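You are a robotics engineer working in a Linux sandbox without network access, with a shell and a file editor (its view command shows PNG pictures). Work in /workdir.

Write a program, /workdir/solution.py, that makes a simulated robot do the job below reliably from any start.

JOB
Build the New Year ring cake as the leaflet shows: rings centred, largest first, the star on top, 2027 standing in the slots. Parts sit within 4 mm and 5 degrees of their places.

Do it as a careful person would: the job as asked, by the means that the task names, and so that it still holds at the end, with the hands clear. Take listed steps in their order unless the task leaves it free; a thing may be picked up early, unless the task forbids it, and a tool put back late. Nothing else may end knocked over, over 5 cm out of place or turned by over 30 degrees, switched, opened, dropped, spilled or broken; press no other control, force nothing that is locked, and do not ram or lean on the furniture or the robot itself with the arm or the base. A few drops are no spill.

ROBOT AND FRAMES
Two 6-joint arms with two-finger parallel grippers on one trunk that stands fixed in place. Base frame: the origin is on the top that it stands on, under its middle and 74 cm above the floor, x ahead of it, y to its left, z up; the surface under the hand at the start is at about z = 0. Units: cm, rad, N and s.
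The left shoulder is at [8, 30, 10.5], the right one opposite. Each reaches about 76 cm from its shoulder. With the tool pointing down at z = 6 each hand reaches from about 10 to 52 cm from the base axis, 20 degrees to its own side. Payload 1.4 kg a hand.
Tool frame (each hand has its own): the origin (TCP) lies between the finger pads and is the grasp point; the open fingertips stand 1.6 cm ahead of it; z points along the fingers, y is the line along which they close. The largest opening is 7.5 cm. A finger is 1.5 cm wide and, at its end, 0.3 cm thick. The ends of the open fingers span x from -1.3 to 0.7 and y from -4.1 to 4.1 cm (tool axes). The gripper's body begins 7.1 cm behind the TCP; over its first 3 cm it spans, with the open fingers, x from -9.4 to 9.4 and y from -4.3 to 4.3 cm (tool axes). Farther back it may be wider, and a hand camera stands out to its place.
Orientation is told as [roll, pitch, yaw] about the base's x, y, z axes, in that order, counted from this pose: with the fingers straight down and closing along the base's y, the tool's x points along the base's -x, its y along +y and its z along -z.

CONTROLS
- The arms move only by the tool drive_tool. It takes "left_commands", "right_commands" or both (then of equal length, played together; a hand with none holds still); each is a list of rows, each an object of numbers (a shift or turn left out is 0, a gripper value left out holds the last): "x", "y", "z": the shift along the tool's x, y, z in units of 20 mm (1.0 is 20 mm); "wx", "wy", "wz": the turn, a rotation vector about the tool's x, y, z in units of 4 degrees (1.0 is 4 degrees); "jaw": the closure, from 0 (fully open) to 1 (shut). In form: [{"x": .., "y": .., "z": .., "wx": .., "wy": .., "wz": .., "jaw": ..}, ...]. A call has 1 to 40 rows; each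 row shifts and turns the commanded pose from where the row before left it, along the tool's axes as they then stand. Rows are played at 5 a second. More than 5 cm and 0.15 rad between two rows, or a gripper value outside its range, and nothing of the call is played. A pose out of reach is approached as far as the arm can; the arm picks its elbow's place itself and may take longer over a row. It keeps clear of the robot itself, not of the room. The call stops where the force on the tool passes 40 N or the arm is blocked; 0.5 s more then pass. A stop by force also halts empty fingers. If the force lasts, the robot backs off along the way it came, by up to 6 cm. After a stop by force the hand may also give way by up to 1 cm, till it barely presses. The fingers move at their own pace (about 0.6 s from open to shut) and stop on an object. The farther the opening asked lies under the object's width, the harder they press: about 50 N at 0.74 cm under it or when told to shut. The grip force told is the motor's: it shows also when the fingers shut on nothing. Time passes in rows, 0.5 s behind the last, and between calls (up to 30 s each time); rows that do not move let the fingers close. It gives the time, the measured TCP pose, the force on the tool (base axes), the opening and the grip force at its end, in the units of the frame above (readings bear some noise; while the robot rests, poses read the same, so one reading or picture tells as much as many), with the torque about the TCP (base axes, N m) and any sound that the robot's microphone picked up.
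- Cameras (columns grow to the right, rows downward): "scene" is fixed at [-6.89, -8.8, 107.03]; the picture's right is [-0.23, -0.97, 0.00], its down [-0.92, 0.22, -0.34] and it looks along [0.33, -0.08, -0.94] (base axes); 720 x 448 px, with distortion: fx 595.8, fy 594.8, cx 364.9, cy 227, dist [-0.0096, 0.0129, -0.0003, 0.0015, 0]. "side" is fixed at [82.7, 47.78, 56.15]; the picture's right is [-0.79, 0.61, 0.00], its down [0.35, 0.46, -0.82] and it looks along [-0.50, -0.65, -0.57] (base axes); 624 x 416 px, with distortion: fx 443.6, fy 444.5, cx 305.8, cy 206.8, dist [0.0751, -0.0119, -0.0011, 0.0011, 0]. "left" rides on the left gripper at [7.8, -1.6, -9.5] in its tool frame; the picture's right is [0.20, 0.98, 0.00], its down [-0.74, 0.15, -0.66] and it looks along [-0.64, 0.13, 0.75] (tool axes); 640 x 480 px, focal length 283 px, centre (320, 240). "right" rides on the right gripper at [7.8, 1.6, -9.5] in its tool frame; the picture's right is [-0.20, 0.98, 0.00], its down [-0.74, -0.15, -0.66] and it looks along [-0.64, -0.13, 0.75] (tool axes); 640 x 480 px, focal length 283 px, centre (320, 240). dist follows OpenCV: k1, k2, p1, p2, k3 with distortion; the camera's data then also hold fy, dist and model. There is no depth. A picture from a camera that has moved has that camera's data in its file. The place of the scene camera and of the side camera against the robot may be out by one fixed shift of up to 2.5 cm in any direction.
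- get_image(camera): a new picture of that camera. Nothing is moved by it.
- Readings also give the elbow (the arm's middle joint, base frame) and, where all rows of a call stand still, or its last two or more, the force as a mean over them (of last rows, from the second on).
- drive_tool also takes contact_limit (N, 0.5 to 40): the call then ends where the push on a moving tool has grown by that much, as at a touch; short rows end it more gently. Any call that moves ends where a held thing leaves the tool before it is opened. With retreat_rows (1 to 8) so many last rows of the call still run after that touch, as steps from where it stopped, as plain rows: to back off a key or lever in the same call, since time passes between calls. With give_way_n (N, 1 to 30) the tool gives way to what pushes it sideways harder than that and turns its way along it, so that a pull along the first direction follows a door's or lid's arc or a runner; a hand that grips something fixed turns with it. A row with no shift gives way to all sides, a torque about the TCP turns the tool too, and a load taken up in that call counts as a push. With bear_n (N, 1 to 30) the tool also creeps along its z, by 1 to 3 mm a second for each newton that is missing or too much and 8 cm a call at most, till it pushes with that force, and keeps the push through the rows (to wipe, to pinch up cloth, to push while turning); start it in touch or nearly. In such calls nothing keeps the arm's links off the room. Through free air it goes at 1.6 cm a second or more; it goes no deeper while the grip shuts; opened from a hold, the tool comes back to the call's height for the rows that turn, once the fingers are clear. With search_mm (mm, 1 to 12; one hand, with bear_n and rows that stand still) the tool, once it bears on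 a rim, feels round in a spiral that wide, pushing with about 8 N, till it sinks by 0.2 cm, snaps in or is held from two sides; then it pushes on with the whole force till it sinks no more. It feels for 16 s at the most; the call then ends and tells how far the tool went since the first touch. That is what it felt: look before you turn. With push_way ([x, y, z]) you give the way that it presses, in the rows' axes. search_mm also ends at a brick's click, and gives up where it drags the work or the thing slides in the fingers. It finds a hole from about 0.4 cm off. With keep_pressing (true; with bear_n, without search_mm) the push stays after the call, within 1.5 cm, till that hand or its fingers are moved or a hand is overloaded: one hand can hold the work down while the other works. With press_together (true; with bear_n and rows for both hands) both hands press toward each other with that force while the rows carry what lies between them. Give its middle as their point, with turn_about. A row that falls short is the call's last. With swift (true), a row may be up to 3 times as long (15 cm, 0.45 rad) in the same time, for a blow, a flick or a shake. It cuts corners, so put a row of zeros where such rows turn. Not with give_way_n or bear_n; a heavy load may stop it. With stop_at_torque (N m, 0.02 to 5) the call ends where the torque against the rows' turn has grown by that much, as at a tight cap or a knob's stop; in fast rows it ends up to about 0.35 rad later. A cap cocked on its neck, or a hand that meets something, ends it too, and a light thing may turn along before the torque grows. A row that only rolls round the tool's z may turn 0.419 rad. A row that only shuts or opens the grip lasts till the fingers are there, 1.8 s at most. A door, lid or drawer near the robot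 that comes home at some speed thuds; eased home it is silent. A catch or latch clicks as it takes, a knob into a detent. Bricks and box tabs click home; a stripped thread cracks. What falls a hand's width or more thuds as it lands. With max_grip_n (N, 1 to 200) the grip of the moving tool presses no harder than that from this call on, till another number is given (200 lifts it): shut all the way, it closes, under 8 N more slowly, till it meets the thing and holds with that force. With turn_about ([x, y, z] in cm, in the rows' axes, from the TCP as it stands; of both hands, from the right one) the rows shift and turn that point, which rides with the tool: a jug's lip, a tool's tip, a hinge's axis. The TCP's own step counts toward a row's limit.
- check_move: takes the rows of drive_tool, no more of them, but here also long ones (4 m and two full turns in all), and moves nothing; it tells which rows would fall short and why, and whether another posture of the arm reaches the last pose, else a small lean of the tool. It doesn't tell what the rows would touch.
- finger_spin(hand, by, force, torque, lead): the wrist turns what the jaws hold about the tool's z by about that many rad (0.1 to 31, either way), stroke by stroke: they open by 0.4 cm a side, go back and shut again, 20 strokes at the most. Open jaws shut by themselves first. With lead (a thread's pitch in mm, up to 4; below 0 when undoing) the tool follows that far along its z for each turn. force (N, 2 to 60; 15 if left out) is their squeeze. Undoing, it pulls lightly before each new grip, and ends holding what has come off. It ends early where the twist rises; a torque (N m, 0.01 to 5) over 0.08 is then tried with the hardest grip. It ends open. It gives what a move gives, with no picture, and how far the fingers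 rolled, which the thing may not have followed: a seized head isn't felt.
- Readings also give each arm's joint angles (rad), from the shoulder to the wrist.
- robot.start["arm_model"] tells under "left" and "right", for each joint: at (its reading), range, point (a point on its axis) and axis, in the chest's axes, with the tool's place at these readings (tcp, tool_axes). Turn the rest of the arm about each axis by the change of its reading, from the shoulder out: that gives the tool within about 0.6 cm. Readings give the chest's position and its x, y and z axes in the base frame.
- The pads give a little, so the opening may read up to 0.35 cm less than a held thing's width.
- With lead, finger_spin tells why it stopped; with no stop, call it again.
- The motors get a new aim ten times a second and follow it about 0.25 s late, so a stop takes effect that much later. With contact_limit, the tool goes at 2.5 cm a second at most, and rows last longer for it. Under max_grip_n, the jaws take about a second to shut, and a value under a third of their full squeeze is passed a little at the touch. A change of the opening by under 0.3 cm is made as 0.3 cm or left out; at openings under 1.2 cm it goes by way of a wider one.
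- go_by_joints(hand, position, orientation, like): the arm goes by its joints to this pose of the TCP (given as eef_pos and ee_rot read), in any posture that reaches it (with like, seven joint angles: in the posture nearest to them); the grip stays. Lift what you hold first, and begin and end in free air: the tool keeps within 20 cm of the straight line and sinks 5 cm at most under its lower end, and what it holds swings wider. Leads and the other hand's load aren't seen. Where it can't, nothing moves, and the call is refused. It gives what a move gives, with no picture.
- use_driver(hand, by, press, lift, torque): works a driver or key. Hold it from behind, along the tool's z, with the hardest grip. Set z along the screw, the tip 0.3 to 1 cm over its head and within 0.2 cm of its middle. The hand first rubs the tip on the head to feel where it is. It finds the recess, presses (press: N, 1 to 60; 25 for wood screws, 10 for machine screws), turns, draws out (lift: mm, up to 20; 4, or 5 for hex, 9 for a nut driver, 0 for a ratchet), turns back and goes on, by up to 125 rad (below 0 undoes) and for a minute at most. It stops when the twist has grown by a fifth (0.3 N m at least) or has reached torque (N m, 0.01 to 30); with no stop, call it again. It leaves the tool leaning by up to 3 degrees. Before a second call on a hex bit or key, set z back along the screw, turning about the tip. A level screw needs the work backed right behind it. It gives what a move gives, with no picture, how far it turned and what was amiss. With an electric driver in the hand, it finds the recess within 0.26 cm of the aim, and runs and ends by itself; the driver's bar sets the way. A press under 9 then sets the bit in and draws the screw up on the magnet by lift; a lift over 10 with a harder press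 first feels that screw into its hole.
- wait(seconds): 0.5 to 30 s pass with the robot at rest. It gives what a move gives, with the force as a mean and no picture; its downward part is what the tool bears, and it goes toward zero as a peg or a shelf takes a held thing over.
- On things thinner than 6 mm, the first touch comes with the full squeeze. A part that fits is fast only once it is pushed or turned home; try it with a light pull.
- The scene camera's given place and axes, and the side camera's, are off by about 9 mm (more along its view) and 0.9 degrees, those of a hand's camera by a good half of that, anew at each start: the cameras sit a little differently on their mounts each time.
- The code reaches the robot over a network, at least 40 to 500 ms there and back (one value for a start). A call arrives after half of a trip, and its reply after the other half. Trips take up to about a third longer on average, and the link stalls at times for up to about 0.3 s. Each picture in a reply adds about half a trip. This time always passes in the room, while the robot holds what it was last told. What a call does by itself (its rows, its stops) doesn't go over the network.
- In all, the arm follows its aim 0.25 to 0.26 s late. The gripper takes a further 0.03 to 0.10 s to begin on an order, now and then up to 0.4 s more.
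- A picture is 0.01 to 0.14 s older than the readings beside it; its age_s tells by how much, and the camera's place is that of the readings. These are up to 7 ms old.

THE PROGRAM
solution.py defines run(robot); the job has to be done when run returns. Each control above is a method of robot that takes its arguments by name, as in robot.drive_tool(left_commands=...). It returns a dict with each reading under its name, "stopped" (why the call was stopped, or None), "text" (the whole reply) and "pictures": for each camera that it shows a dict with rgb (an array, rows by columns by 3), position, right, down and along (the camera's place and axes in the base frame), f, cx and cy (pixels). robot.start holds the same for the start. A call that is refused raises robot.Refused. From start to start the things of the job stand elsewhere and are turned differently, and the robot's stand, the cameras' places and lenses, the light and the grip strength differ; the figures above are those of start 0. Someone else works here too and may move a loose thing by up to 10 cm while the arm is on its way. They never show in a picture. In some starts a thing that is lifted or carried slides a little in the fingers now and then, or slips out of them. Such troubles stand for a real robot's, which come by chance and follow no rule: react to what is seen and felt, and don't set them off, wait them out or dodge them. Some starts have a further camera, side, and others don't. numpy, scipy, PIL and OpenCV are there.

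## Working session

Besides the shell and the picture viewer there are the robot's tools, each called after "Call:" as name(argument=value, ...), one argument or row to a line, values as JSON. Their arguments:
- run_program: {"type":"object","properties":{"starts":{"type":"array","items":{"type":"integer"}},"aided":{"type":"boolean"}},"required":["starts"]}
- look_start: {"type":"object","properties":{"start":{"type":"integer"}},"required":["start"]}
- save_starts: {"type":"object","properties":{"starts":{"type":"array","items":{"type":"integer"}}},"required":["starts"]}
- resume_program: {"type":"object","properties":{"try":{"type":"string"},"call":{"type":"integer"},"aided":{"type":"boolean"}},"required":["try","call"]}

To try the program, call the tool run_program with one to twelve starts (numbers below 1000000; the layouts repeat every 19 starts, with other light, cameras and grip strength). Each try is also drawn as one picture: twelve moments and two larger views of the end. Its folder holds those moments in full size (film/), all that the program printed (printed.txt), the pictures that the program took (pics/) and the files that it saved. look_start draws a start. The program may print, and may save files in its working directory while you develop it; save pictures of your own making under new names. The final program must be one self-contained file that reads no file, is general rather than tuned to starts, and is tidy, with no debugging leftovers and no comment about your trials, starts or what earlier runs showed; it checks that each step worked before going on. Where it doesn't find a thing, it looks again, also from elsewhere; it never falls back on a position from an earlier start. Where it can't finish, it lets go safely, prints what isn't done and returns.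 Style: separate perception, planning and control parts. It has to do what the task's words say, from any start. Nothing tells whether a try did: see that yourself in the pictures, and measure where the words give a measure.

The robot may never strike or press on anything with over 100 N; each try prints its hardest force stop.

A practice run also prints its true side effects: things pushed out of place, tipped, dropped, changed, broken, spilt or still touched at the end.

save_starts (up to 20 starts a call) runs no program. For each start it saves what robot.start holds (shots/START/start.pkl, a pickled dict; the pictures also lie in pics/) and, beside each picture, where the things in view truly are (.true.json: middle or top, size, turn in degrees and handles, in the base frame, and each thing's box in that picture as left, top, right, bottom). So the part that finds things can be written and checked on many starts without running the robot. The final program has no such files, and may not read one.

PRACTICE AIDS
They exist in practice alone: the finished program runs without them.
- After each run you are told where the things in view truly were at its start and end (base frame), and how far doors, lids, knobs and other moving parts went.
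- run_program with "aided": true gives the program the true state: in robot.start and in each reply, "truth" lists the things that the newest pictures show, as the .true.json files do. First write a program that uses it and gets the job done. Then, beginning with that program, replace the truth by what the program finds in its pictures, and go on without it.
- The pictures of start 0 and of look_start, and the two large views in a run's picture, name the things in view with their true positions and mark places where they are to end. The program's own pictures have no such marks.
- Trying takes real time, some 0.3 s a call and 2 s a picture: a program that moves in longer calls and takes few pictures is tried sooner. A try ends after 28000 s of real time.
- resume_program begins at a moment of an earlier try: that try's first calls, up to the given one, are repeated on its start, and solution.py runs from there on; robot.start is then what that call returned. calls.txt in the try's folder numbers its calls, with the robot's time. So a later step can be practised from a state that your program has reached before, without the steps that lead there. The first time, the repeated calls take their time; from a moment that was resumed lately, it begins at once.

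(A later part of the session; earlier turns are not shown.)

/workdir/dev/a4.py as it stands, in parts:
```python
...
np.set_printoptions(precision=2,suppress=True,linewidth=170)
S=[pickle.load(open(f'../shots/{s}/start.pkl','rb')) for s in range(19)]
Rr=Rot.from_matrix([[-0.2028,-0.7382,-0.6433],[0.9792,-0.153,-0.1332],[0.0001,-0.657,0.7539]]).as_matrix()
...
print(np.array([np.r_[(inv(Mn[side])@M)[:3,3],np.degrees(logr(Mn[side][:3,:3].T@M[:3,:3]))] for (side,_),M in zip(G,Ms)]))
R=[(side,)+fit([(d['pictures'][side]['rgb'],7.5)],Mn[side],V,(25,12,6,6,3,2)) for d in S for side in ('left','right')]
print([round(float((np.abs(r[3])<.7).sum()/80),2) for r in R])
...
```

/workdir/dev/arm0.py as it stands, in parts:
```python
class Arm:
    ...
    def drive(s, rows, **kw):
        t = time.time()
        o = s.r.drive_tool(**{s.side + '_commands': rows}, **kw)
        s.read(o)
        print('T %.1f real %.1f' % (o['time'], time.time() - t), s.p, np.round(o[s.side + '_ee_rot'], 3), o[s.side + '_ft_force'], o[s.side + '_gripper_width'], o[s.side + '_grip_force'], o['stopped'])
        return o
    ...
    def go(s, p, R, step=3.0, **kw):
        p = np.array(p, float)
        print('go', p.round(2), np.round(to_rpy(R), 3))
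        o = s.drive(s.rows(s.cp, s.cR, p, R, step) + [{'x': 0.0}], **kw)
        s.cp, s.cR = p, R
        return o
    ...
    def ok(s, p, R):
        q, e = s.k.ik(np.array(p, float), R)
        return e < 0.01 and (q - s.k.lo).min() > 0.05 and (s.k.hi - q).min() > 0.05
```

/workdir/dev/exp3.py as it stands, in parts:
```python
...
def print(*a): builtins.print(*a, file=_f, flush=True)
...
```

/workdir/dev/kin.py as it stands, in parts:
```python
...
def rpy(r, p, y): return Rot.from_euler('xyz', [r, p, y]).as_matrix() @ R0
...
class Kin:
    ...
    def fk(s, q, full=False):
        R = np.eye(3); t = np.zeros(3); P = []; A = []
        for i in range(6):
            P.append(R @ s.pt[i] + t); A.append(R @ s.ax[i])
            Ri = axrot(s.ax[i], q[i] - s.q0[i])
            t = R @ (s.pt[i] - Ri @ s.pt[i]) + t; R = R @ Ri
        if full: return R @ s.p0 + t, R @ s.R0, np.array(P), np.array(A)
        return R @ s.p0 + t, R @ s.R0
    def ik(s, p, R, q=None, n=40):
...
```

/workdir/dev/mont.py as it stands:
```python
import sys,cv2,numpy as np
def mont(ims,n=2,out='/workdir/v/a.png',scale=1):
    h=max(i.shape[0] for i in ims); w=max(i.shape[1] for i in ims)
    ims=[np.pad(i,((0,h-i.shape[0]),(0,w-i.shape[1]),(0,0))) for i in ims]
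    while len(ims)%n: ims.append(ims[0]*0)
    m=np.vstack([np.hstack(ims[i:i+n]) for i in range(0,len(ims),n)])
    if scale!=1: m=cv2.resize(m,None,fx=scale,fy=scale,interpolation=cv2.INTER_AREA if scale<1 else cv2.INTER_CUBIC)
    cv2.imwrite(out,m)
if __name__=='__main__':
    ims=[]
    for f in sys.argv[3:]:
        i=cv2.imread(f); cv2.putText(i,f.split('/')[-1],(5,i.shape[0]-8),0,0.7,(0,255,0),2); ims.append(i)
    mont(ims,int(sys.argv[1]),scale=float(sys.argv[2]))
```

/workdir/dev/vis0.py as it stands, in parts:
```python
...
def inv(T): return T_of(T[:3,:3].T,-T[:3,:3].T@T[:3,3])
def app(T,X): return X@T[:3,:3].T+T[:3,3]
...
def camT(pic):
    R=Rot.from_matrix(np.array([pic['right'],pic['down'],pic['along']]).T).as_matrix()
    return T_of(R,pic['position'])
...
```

View /workdir/v/a.png

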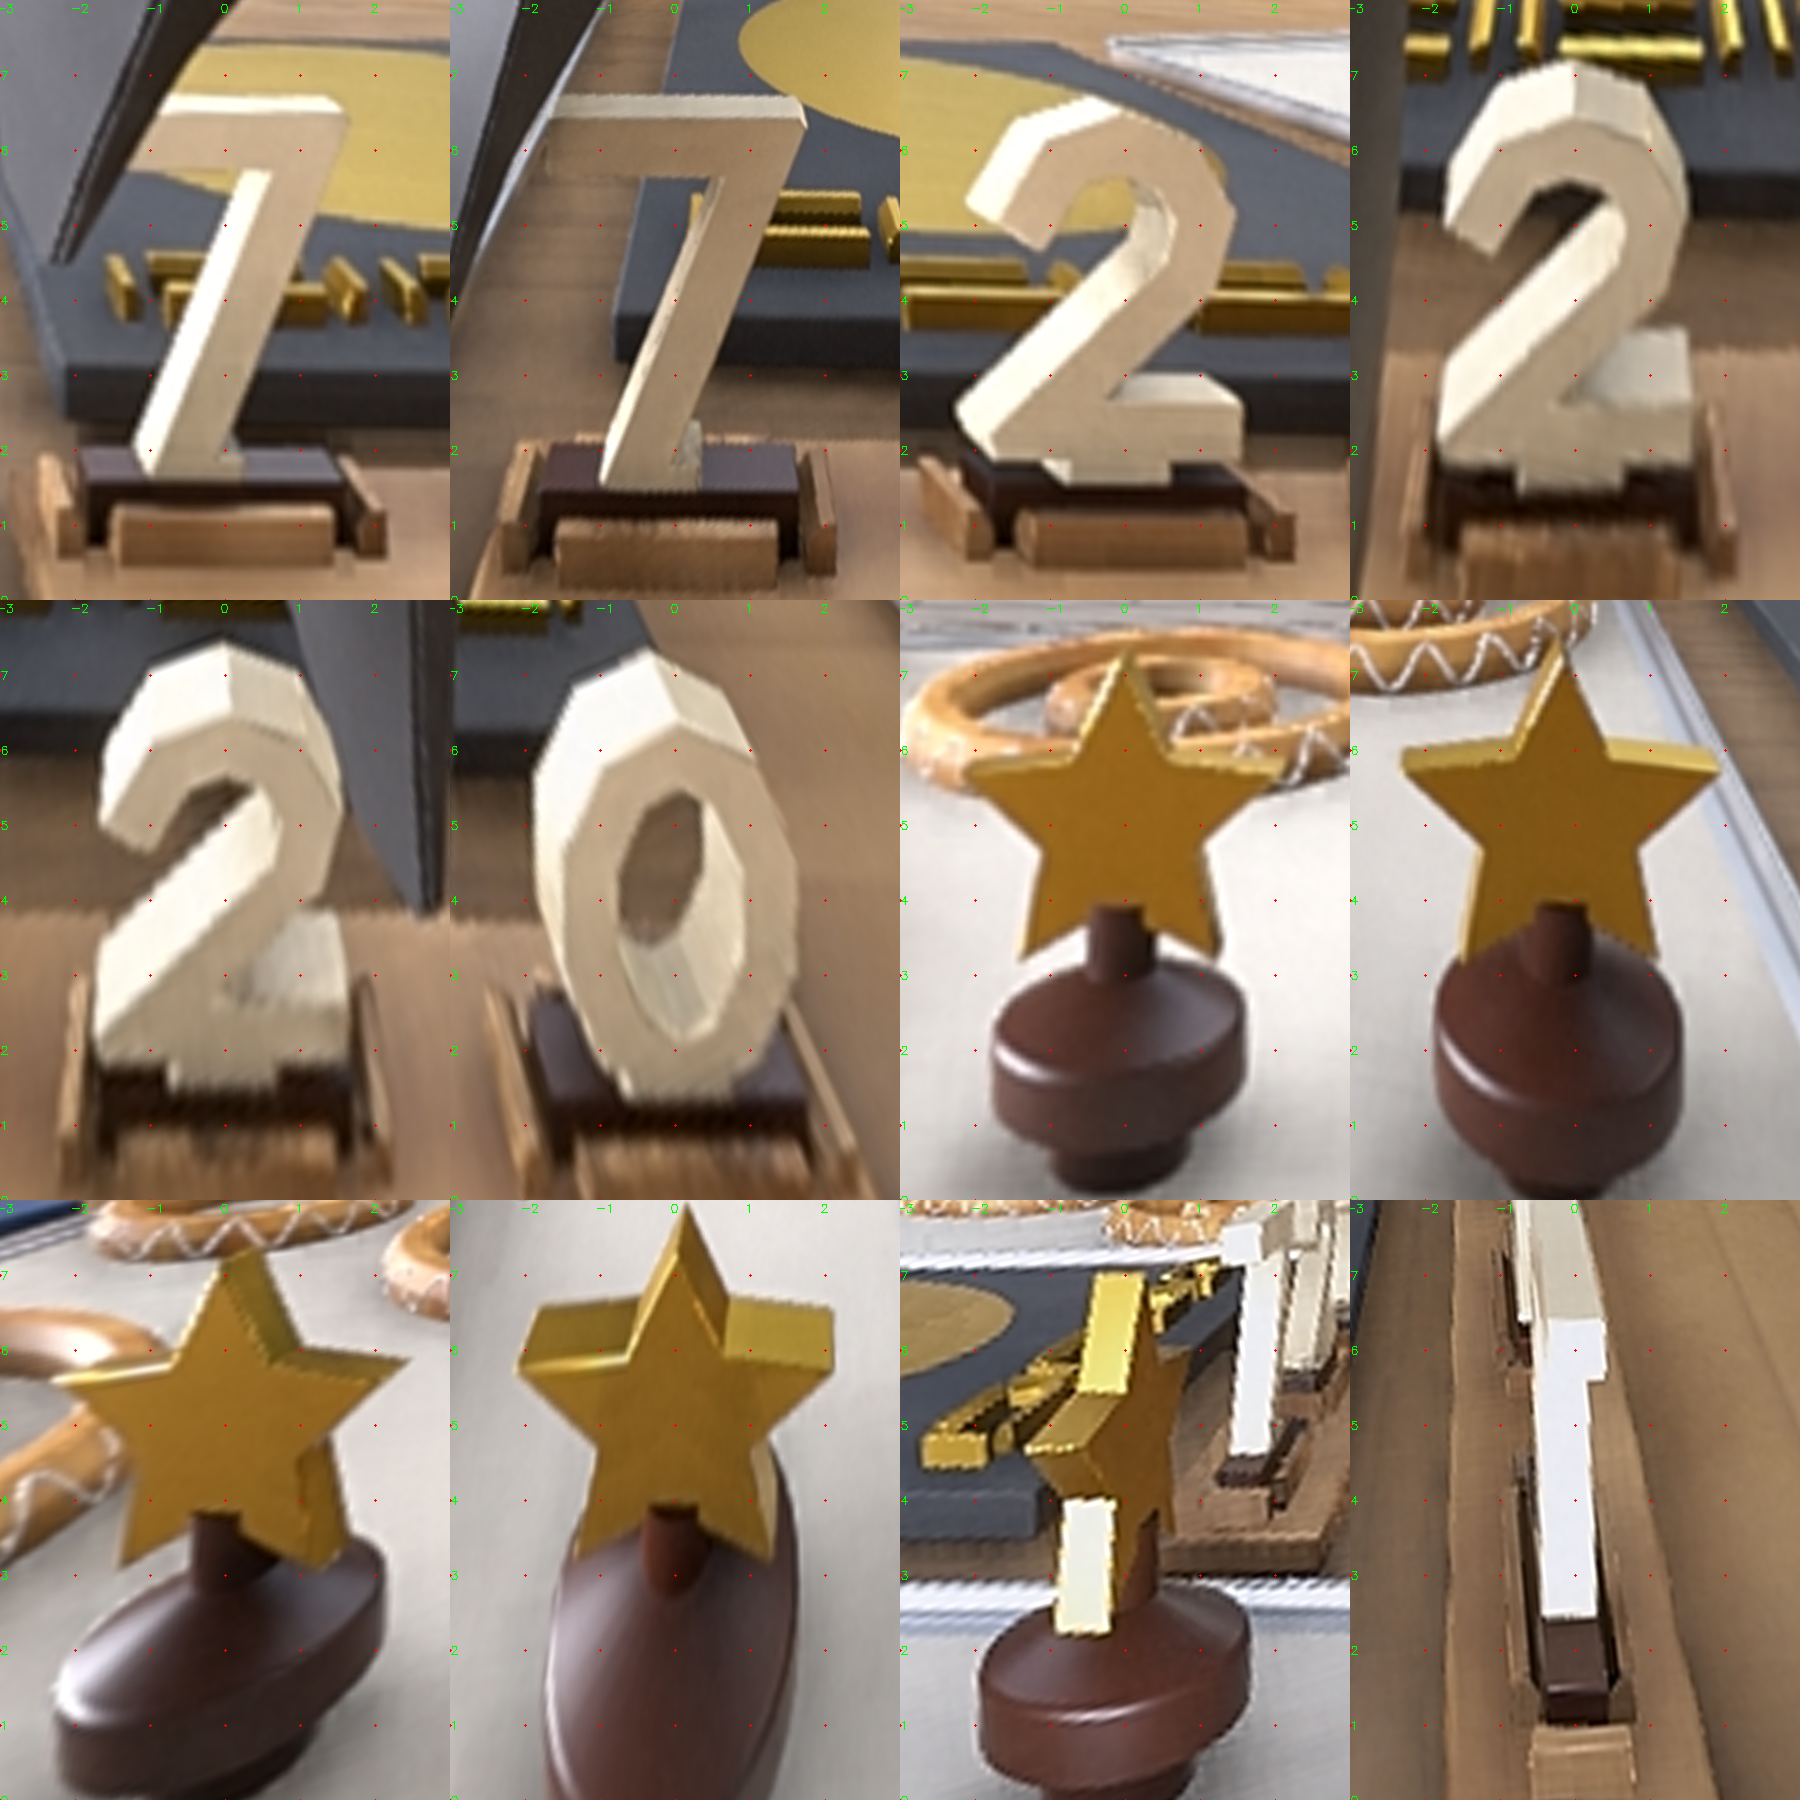

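```bash
cd /workdir/dev; cat > a8.py <<'EOF'
from vis0 import *
from mont import mont
import json,glob
np.set_printoptions(precision=2,suppress=True,linewidth=170)
def truth(s):
    T={}
    for f in glob.glob(f'../shots/{s}/pics/*.true.json'):
        for t in json.load(open(f))['things']: T[(t['name'],tuple(t['centre']),tuple(t['size']))]=t
    return list(T.values())
def pr(p,X):
    Xc=app(inv(camT(p)),X);x=Xc[...,:2]/Xc[...,2:];r2=(x**2).sum(-1,keepdims=True);k=p['dist']
    return x*(1+k[0]*r2+k[1]*r2**2)*[p['f'],p['fy']]+[p['cx']-.5,p['cy']-.5]
if __name__=='__main__':
  ims=[]
  for s in range(19):
    d=pickle.load(open(f'../shots/{s}/start.pkl','rb'));p=d['pictures']['scene']
    xs=np.arange(70,-10,-.2);ys=np.arange(70,-90,-.2)
    X=np.stack(np.broadcast_arrays(xs[:,None],ys[None],1.0),-1);uv=pr(p,X).astype('f4')
    im=cv2.remap(p['rgb'][:,:,::-1].copy(),uv[...,0],uv[...,1],cv2.INTER_CUBIC)
    for t in truth(s):
        c=t['centre'];cv2.circle(im,(int((70-c[1])*5),int((70-c[0])*5)),2,(255,0,0),-1)
    if s in(0,2,6,12,15,18):
        for x in range(0,70,10):
            cv2.putText(im,str(x),(0,(70-x)*5),0,.4,(0,255,0))
            for y in range(-80,70,10): cv2.circle(im,((70-y)*5,(70-x)*5),1,(0,0,255),-1);cv2.putText(im,str(y),((70-y)*5-8,395),0,.4,(0,255,0))
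        ims.append(im)
    f=np.log(p['rgb'].astype('f4')+4);a=f[...,0]-f[...,1];b=f[...,1]-f[...,2];l=f.mean(2)
    B=[t for t in truth(s) if 'board' in t['name']][0]['centre']
    r=[t for t in truth(s) if t['size'][0]==10.0][0]['centre']
    def at(x,y,z=1): 
        u=pr(p,np.array([x,y,z*1.])).astype(int);return [np.median(m[u[1]-2:u[1]+3,u[0]-2:u[0]+3]) for m in (a,b,l)]
    hi=(l>np.percentile(l,60))&(np.abs(a)<.15)&(np.abs(b)<.2)
    print(s,'tray',np.array(at(r[0]-10,r[1]-8)),'slate',np.array(at(B[0]-6,B[1]+8)),'gold',np.array(at(B[0]+2,B[1]+4)),'wood',np.array(at(10,-10,0)),'wb',np.array([np.median(a[hi]),np.median(b[hi])]))
  mont(ims,2)
EOF
python3 a8.py
```

```text
0 tray [0.02 0.02 5.26] slate [-0.03 -0.09  4.28] gold [0.09 0.89 5.2 ] wood [0.21 0.26 4.76] wb [ 0.01 -0.01]
1 tray [0.08 0.09 5.26] slate [ 0.   -0.01  4.22] gold [0.26 1.04 4.95] wood [0.26 0.35 4.81] wb [0.05 0.01]
2 tray [0.02 0.03 4.2 ] slate [-0.01 -0.04  4.29] gold [0.12 0.86 5.19] wood [0.25 0.34 4.6 ] wb [0.01 0.  ]
3 tray [0.04 0.06 5.21] slate [-0.03 -0.06  4.24] gold [0.18 0.91 5.03] wood [0.21 0.32 4.77] wb [0.03 0.02]
4 tray [0.02 0.08 5.24] slate [-0.04 -0.02  4.4 ] gold [0.1  0.77 5.2 ] wood [0.19 0.37 4.87] wb [0.   0.02]
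5 tray [0.02 0.03 5.25] slate [-0.04 -0.08  4.27] gold [0.17 0.9  5.14] wood [0.21 0.28 4.78] wb [ 0.01 -0.02]
6 tray [0.03 0.05 5.24] slate [-0.04 -0.05  4.35] gold [0.08 0.7  5.27] wood [0.2  0.28 4.77] wb [0.01 0.01]
7 tray [0.01 0.02 5.2 ] slate [-0.06 -0.11  4.24] gold [0.19 0.94 4.74] wood [0.21 0.28 4.77] wb [-0.02 -0.09]
8 tray [0.05 0.09 5.1 ] slate [ 0.   -0.02  4.16] gold [0.17 0.9  5.13] wood [0.25 0.34 4.64] wb [0.06 0.06]
9 tray [-0.02  0.05  5.17] slate [-0.08 -0.07  4.2 ] gold [0.14 0.93 5.05] wood [0.17 0.3  4.72] wb [-0.02  0.02]
10 tray [0.03 0.08 5.3 ] slate [-0.04 -0.03  4.35] gold [0.17 1.   5.08] wood [0.21 0.34 4.8 ] wb [0.01 0.03]
11 tray [0.04 0.05 4.04] slate [-0.02  0.    4.15] gold [0.19 1.06 4.95] wood [0.26 0.43 4.46] wb [0.02 0.02]
12 tray [0.02 0.03 5.19] slate [-0.05 -0.07  4.19] gold [0.19 0.94 4.98] wood [0.21 0.3  4.68] wb [ 0.01 -0.02]
13 tray [0.04 0.06 5.47] slate [-0.08 -0.11  4.35] gold [0.16 0.88 5.06] wood [0.19 0.24 4.8 ] wb [-0.   -0.02]
14 tray [-0.01  0.    5.38] slate [-0.08 -0.12  4.42] gold [0.09 0.72 5.25] wood [0.17 0.25 4.82] wb [-0.02 -0.03]
15 tray [0.1  0.12 5.18] slate [0.01 0.05 4.26] gold [0.17 0.87 5.15] wood [0.28 0.38 4.69] wb [0.09 0.08]
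16 tray [0.02 0.03 5.37] slate [-0.05 -0.09  4.34] gold [0.17 0.91 5.05] wood [0.19 0.29 4.91] wb [0. 0.]
17 tray [0.07 0.12 5.14] slate [0.   0.02 4.06] gold [0.2  1.06 4.58] wood [0.25 0.35 4.5 ] wb [0.04 0.03]
18 tray [0.04 0.08 5.03] slate [-0.02 -0.03  4.17] gold [0.15 0.85 5.12] wood [0.23 0.34 4.64] wb [0.03 0.05]
```

View /workdir/v/a.png

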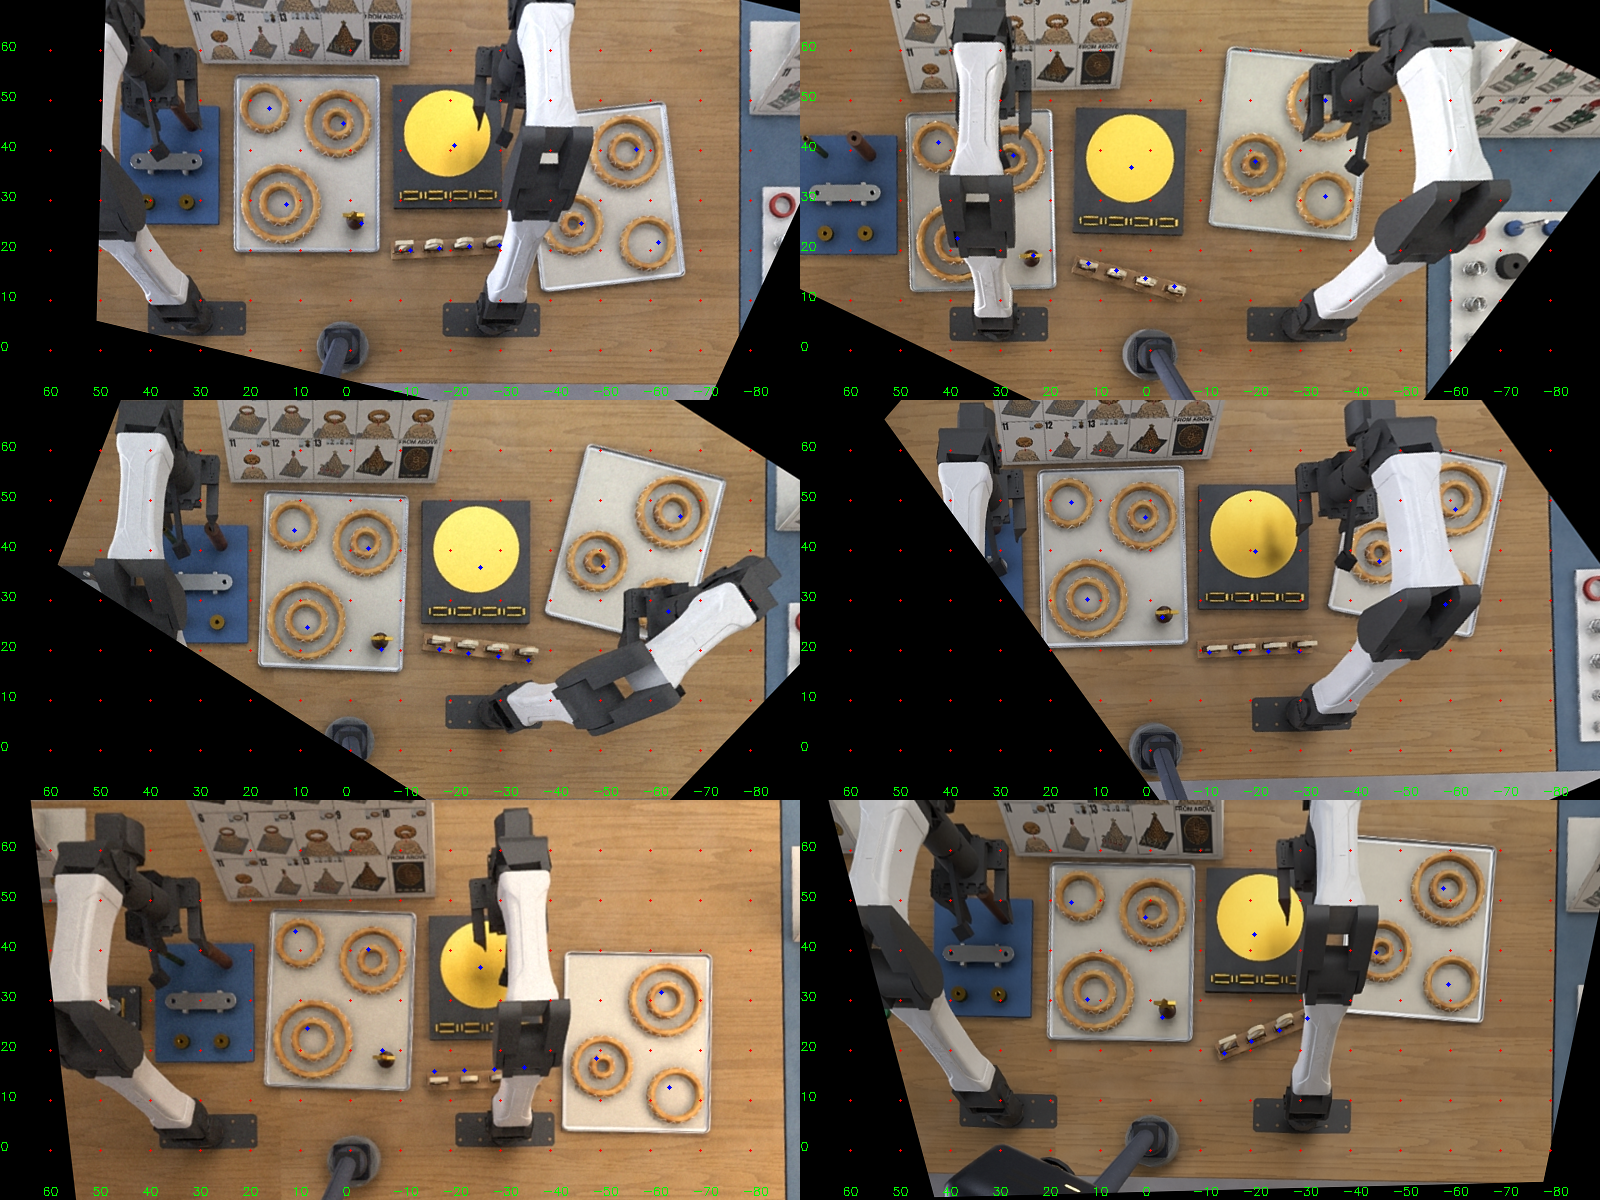

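```bash
cd /workdir; cat > dev/exp4.py <<'EOF'
import builtins
_f = open('trace.txt', 'w')
def print(*a): builtins.print(*a, file=_f, flush=True)
def run(robot):
    log = []
    a = Arm(robot, 'right', log)
    rng = np.random.default_rng(2)
    def jgo(qs, tag, **kw):
        rows = []
        for q in qs:
            p, R = a.k.fk(q); rows += a.rows(a.cp, a.cR, p, R, 4.5); a.cp, a.cR = p, R
        o = a.drive(rows, **kw)
        log.append(dict(tag=tag, qs=np.array(qs), o=o, q=a.k.ik(a.p, a.R, qs[-1])[0]))
    for p, r in (([42, -24, 12], (0, -.3, .3)), ([25, -22, 13], (0, 0, 1.4))):
        a.go(p, rpy(*r)); q0 = a.k.ik(a.cp, a.cR)[0]; q = q0.copy()
        jgo([q], 'rest')
        for i in range(45):
            q1 = q + rng.normal(0, .008, 6) - .15 * (q - q0); jgo([(q + q1) / 2, q1], 'walk'); q = q1
        for i in range(15):
            q1 = q0 + rng.normal(0, .04, 6); jgo([q + (q1 - q) * u for u in (.3, .6, .82, .94, 1)], 'big'); q = q1
        for i in range(3): jgo([q], 'rest')
        d = np.array([4, 12, 10, 10, 10, 8]) * 1e-3
        for i in range(10):
            q1 = q0 + rng.normal(0, .02, 6); jgo([q1] + [q1 + d * u for u in (2.4, -2.1, 1.8, -1.55, 1.3, -1.1, .9, -.7, 0)], 'dither'); q = q1
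    o = robot.go_by_joints(hand='right', position=[35, -25, 14], orientation=[0, 0, 0]); print(o['text'])
    o = robot.check_move(right_commands=[{'x': -10.0}, {'x': -10.0}]); print(o['text'], list(o))
    pickle.dump(dict(log=log, start=robot.start), open('log.pkl', 'wb'))
EOF
cat dev/kin.py dev/arm0.py dev/exp4.py > solution.py
```

```text
(no output)
```

Call:
run_program(
  starts=[4],
)

```text
start 4: the program ran to its end; ended at 212 s after 152 calls; force stops 0; side effects: none; picture: runs/006_start4/film.png
truly, at the start (base frame, cm): slate cake board middle [41.5, -21.0, 1.0], turned -90.0 degrees; almond ring middle [28.8, 13.4, 1.1], turned -90.0 degrees; almond ring middle [53.4, -56.6, 1.1], turned -94.0 degrees; almond ring middle [45.1, 1.9, 1.1], turned -90.0 degrees; almond ring middle [40.8, -43.2, 1.1], turned -94.0 degrees; almond ring middle [34.3, -57.4, 1.1], turned -94.0 degrees; almond ring middle [48.1, 16.7, 1.1], turned -90.0 degrees; almond ring middle [28.8, 13.4, 1.1], turned -90.0 degrees; almond ring middle [53.4, -56.6, 1.1], turned -94.0 degrees; almond ring middle [45.1, 1.9, 1.1], turned -90.0 degrees; almond ring middle [40.8, -43.2, 1.1], turned -94.0 degrees; chocolate star topper middle [25.1, -1.6, 3.9], turned -90.0 degrees; chocolate figure two middle [22.0, -17.6, 3.7], turned -106.0 degrees; chocolate figure zero middle [18.7, -29.2, 3.7], turned -106.0 degrees; chocolate figure two middle [20.3, -23.3, 3.7], turned -106.0 degrees; chocolate figure seven middle [23.6, -11.9, 3.7], turned -106.0 degrees
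truly, at the end (base frame, cm): slate cake board middle [41.5, -21.0, 1.0], turned -90.0 degrees; almond ring middle [28.8, 13.4, 1.1], turned -90.0 degrees; almond ring middle [53.4, -56.6, 1.1], turned -94.0 degrees; almond ring middle [45.1, 1.9, 1.1], turned -90.0 degrees; almond ring middle [40.8, -43.2, 1.1], turned -94.0 degrees; almond ring middle [34.3, -57.4, 1.1], turned -94.0 degrees; almond ring middle [48.1, 16.7, 1.1], turned -90.0 degrees; almond ring middle [28.8, 13.4, 1.1], turned -90.0 degrees; almond ring middle [53.4, -56.6, 1.1], turned -94.0 degrees; almond ring middle [45.1, 1.9, 1.1], turned -90.0 degrees; almond ring middle [40.8, -43.2, 1.1], turned -94.0 degrees; chocolate star topper middle [25.1, -1.6, 3.9], turned -90.0 degrees; chocolate figure two middle [22.0, -17.6, 3.7], turned -106.0 degrees; chocolate figure zero middle [18.7, -29.2, 3.7], turned -106.0 degrees; chocolate figure two middle [20.3, -23.3, 3.7], turned -106.0 degrees; chocolate figure seven middle [23.6, -11.9, 3.7], turned -106.0 degrees
```

```bash
cd /workdir/dev; tail -32 ../runs/006_start4/trace.txt | grep -v "^left\|^chest" | tail -16; cat > a9.py <<'EOF'
from vis0 import *
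np.set_printoptions(precision=1,suppress=True,linewidth=170)
D=pickle.load(open('../runs/006_start4/log.pkl','rb'));L=D['log']
C=np.array([e['qs'][-1] for e in L])*1000;Q=np.array([e['q'] for e in L])*1000;tags=np.array([e['tag'] for e in L])
W,H=1800,1500;im=np.full((H,W,3),255,'u1')
for h,sl in enumerate((slice(0,74),slice(74,148))):
    c,q,t=C[sl],Q[sl],tags[sl]
    for tag in('dither','rest'): print(tag,(c-q)[t==tag].mean(0),(c-q)[t==tag].std(0))
    m=np.where(t=='big')[0];s=np.sign(c[m]-c[m-1]);ok=np.abs(c[m]-c[m-1])>25
    print('big',[ '%.1f%+.1f(%.1f)'%(*x,np.std((c-q)[m][ok[:,j],j]-A@x)) for j in range(6) for A in [np.c_[np.ones(ok[:,j].sum()),s[ok[:,j],j]]] for x in [np.linalg.lstsq(A,(c-q)[m][ok[:,j],j],rcond=None)[0]]])
    for j in range(6):
        y0=125+250*j;x=lambda i:int(20+h*900+i*19)
        cv2.line(im,(h*900,y0),(h*900+880,y0),(200,200,200))
        for i in range(45):
            for v,col in((c,(0,0,255)),(q,(255,0,0))):
                cv2.line(im,(x(i),int(y0-3.5*(v[i,j]-c[:46,j].mean()))),(x(i+1),int(y0-3.5*(v[i+1,j]-c[:46,j].mean()))),col,1,cv2.LINE_AA)
cv2.imwrite('../v/a.png',im)
EOF
python3 a9.py
```

```text
T 196.9 real 1.8 [ 25.66 -22.15  13.13] [-0.017  0.013  1.44 ] [-0.3, -0.2, 1.3] 7.5 0.1 None
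T 199.7 real 2.0 [ 24.97 -22.08  13.07] [-0.012  0.014  1.408] [-0.1, 0.1, 0.0] 7.5 0.0 None
T 202.5 real 1.8 [ 25.12 -22.06  12.71] [0.002 0.007 1.374] [-2.4, 1.8, -1.2] 7.5 0.1 None
T 205.4 real 2.0 [ 25.24 -20.95  13.31] [ 0.007 -0.042  1.386] [-1.7, -1.0, -1.6] 7.5 0.1 None
T 208.2 real 1.7 [ 24.43 -23.15  11.3 ] [0.038 0.073 1.377] [-0.2, -1.8, -1.0] 7.5 0.1 None
T 211.1 real 1.7 [ 24.55 -22.75  13.16] [0.014 0.019 1.421] [0.8, 0.5, 0.1] 7.5 0.0 None
time: 212.2
right_eef_pos: [34.94, -24.99, 14.11]
right_ee_rot: [-0.003, -0.012, 0.011]
right_ft_force: [-7.4, -1.2, -4.2]
right_torque: [0.02, -0.07, 0.07]
right_gripper_width: 7.5
right_grip_force: 0.1
right_joint angles: [0.152, 0.241, 0.0, 1.489, 1.4, 1.574, 0.141]
right_elbow: [14.2, -28.71, 36.1]
right hand would fall short: row 1, 2 (row 1: joint 4 at its end (1 is at the shoulder); short by 12.9 cm and 0.0 rad; no clear posture reaches the last pose from here) ['stopped', 'text', 'right hand would fall short', 'pictures']
dither [-3.9 -3.5  1.1 -0.5 -2.8 -1.9] [1.5 2.3 3.6 3.4 2.5 2.7]
rest [  0.3  -0.1   7.8  -6.9 -11.   -4.5] [1.9 9.5 2.3 0.7 2.8 4.5]
big ['-1.9+6.0(1.4)', '-4.2+15.2(3.0)', '1.7+8.1(4.8)', '-3.2+8.4(3.3)', '-1.1+9.4(2.1)', '-1.8+4.8(1.7)']
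dither [-0.8 -6.5  0.9  2.5 -0.4 -0.9] [2.7 1.  2.6 2.3 2.1 2.7]
rest [ -1.1 -16.5  -2.3   8.   -5.6   0.6] [3.  2.4 9.7 1.3 7.3 6.1]
big ['-1.5+4.9(2.5)', '-6.6+7.9(2.2)', '0.2+8.6(1.8)', '0.4+9.5(1.4)', '-0.6+10.6(1.8)', '-2.1+7.4(2.8)']
```

View /workdir/v/a.png

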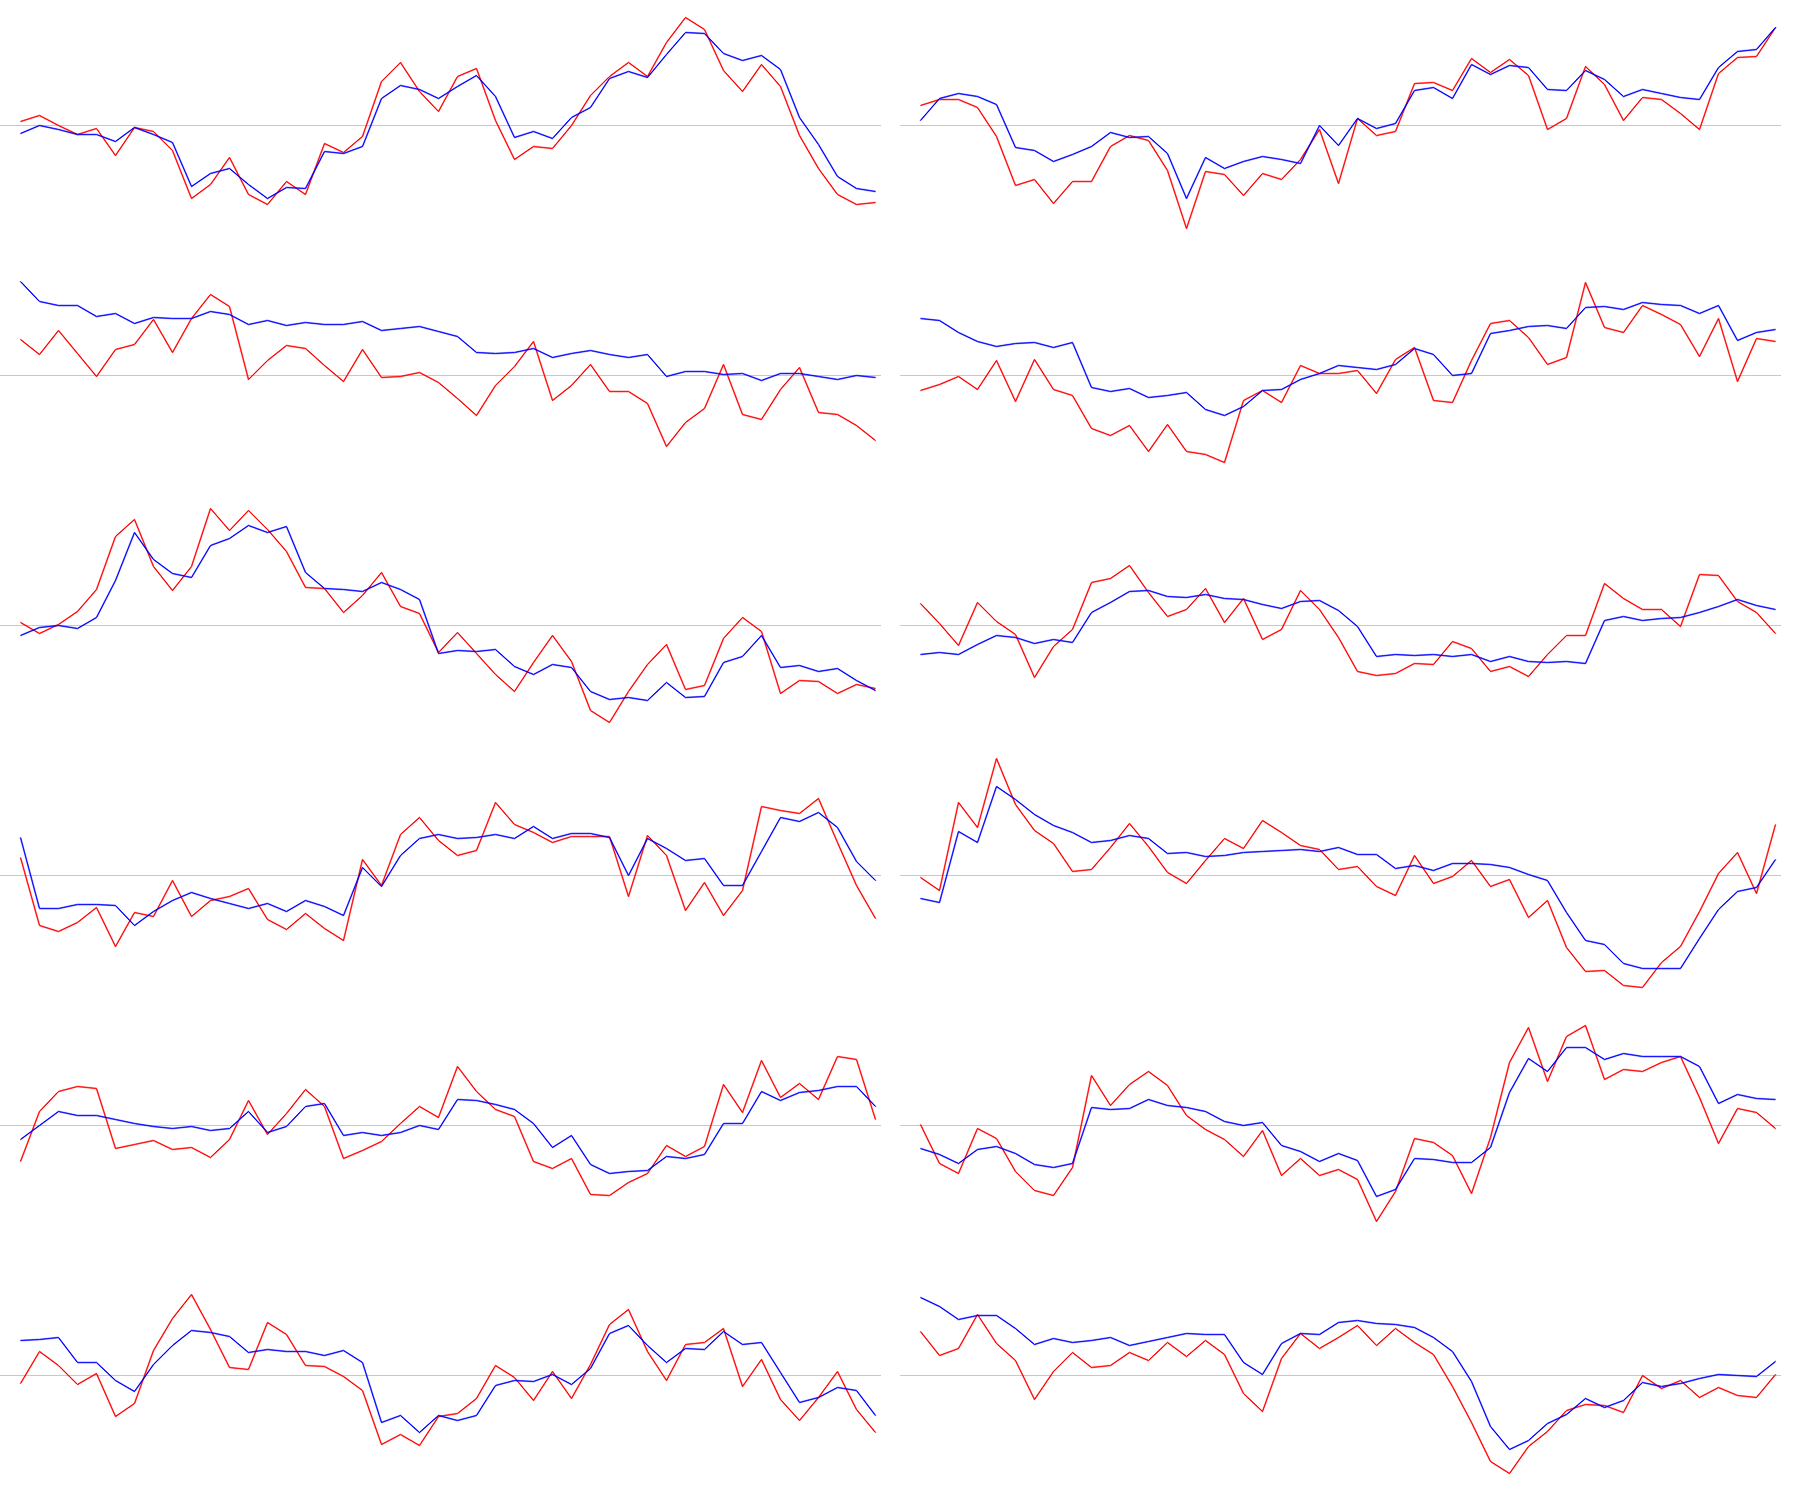

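```bash
cd /workdir/dev; cat > a10.py <<'EOF'
from vis0 import *
np.set_printoptions(precision=1,suppress=True,linewidth=170)
D=pickle.load(open('../runs/006_start4/log.pkl','rb'));L=D['log']
C=np.array([e['qs'][-1] for e in L])*1000;Q=np.array([e['q'] for e in L])*1000;tags=np.array([e['tag'] for e in L])
im=np.full((900,1800,3),255,'u1')
for h,sl in enumerate((slice(0,61),slice(74,135))):
    c,q=C[sl],Q[sl]
    for j in range(6):
        lag=(c-q)[:,j];dq=np.diff(q[:,j]);out=''
        for name in('dahl','ep'):
            def pred(x,dq):
                b,d,s=x;l=lag[:-1]-b
                if name=='dahl': t=d*np.sign(dq);return b+t+(l-t)*np.exp(-np.abs(dq)/s)
                return b+np.clip(l+dq*d/s,-d,d)
            def inv_(x):
                lo,hi=np.full(60,-300.),np.full(60,300.)
                for _ in range(40):
                    m=(lo+hi)/2;f=q[:-1,j]+m+pred(x,m)-c[1:,j];lo=np.where(f<0,m,lo);hi=np.where(f<0,hi,m)
                return m
            s=least_squares(lambda x:inv_(x)-dq,[0,10,3.],loss='soft_l1',diff_step=1e-3);r=s.fun
            small=np.abs(inv_(s.x))<4
            out+=f' {name} {s.x} rms {r.std():.1f} med {np.median(np.abs(r)):.1f} small {r[small].std():.1f} |'
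        print(h,j,out)
        for i in range(60):
            sg=np.sign(c[i+1,j]-c[i,j]); b=s.x[0]
            cv2.circle(im,(int(300*j+20+min(270,8*sg*dq[i])),int(450*h+300-12*sg*(lag[i+1]-b))),3,(0,0,255) if sg*(lag[i]-b)>0 else (255,0,0),-1)
        cv2.line(im,(300*j+20,450*h+300),(300*j+290,450*h+300),(0,0,0));cv2.line(im,(300*j+20,450*h+60),(300*j+20,450*h+420),(0,0,0))
cv2.imwrite('../v/a.png',im)
EOF
python3 a10.py
```

```text
0 0  dahl [-1.2  5.5  3.4] rms 1.5 med 1.0 small 1.4 | ep [-1.6  5.2  3.4] rms 1.6 med 1.2 small 1.6 |
0 1  dahl [-5.3 14.5  1.2] rms 2.1 med 0.9 small 1.8 | ep [-5.4 13.4  1. ] rms 1.8 med 1.1 small 1.2 |
0 2  dahl [2.1 7.9 0.1] rms 3.2 med 1.6 small 2.3 | ep [2.1 7.9 0.3] rms 3.2 med 1.6 small 2.3 |
0 3  dahl [-1.6  7.6  2.4] rms 3.3 med 1.7 small 3.1 | ep [-1.8  7.1  0.6] rms 3.1 med 1.9 small 2.5 |
0 4  dahl [-0.6  9.1  2.4] rms 1.8 med 1.3 small 1.6 | ep [-0.5  8.6  2.1] rms 1.9 med 1.3 small 1.6 |
0 5  dahl [-1.2  5.6  1.1] rms 2.1 med 1.6 small 1.8 | ep [-1.   5.6  1.1] rms 2.1 med 1.6 small 1.9 |
1 0  dahl [-3.8  5.1  3.1] rms 2.2 med 1.1 small 1.7 | ep [-3.9  4.7  2.4] rms 2.2 med 1.0 small 1.5 |
1 1  dahl [-5.8  8.4  0.6] rms 1.9 med 1.2 small 1.6 | ep [-5.9  8.5  0.7] rms 1.9 med 1.3 small 1.6 |
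1 2  dahl [0.5 9.  0.6] rms 1.6 med 1.0 small 1.3 | ep [0.3 8.7 0.5] rms 1.7 med 1.0 small 1.3 |
1 3  dahl [0.4 9.5 1.1] rms 1.8 med 1.3 small 1.8 | ep [0.5 9.3 0.9] rms 1.9 med 1.2 small 1.9 |
1 4  dahl [-0.8 10.2  3.4] rms 1.5 med 0.9 small 1.3 | ep [-0.7  9.8  2.9] rms 1.6 med 1.0 small 1.5 |
1 5  dahl [-3.5  6.5  2. ] rms 2.8 med 1.4 small 2.5 | ep [-3.2  6.2  1.7] rms 2.7 med 1.3 small 2.3 |/workdir/dev/a10.py:13: RuntimeWarning: overflow encountered in exp
  if name=='dahl': t=d*np.sign(dq);return b+t+(l-t)*np.exp(-np.abs(dq)/s)
```

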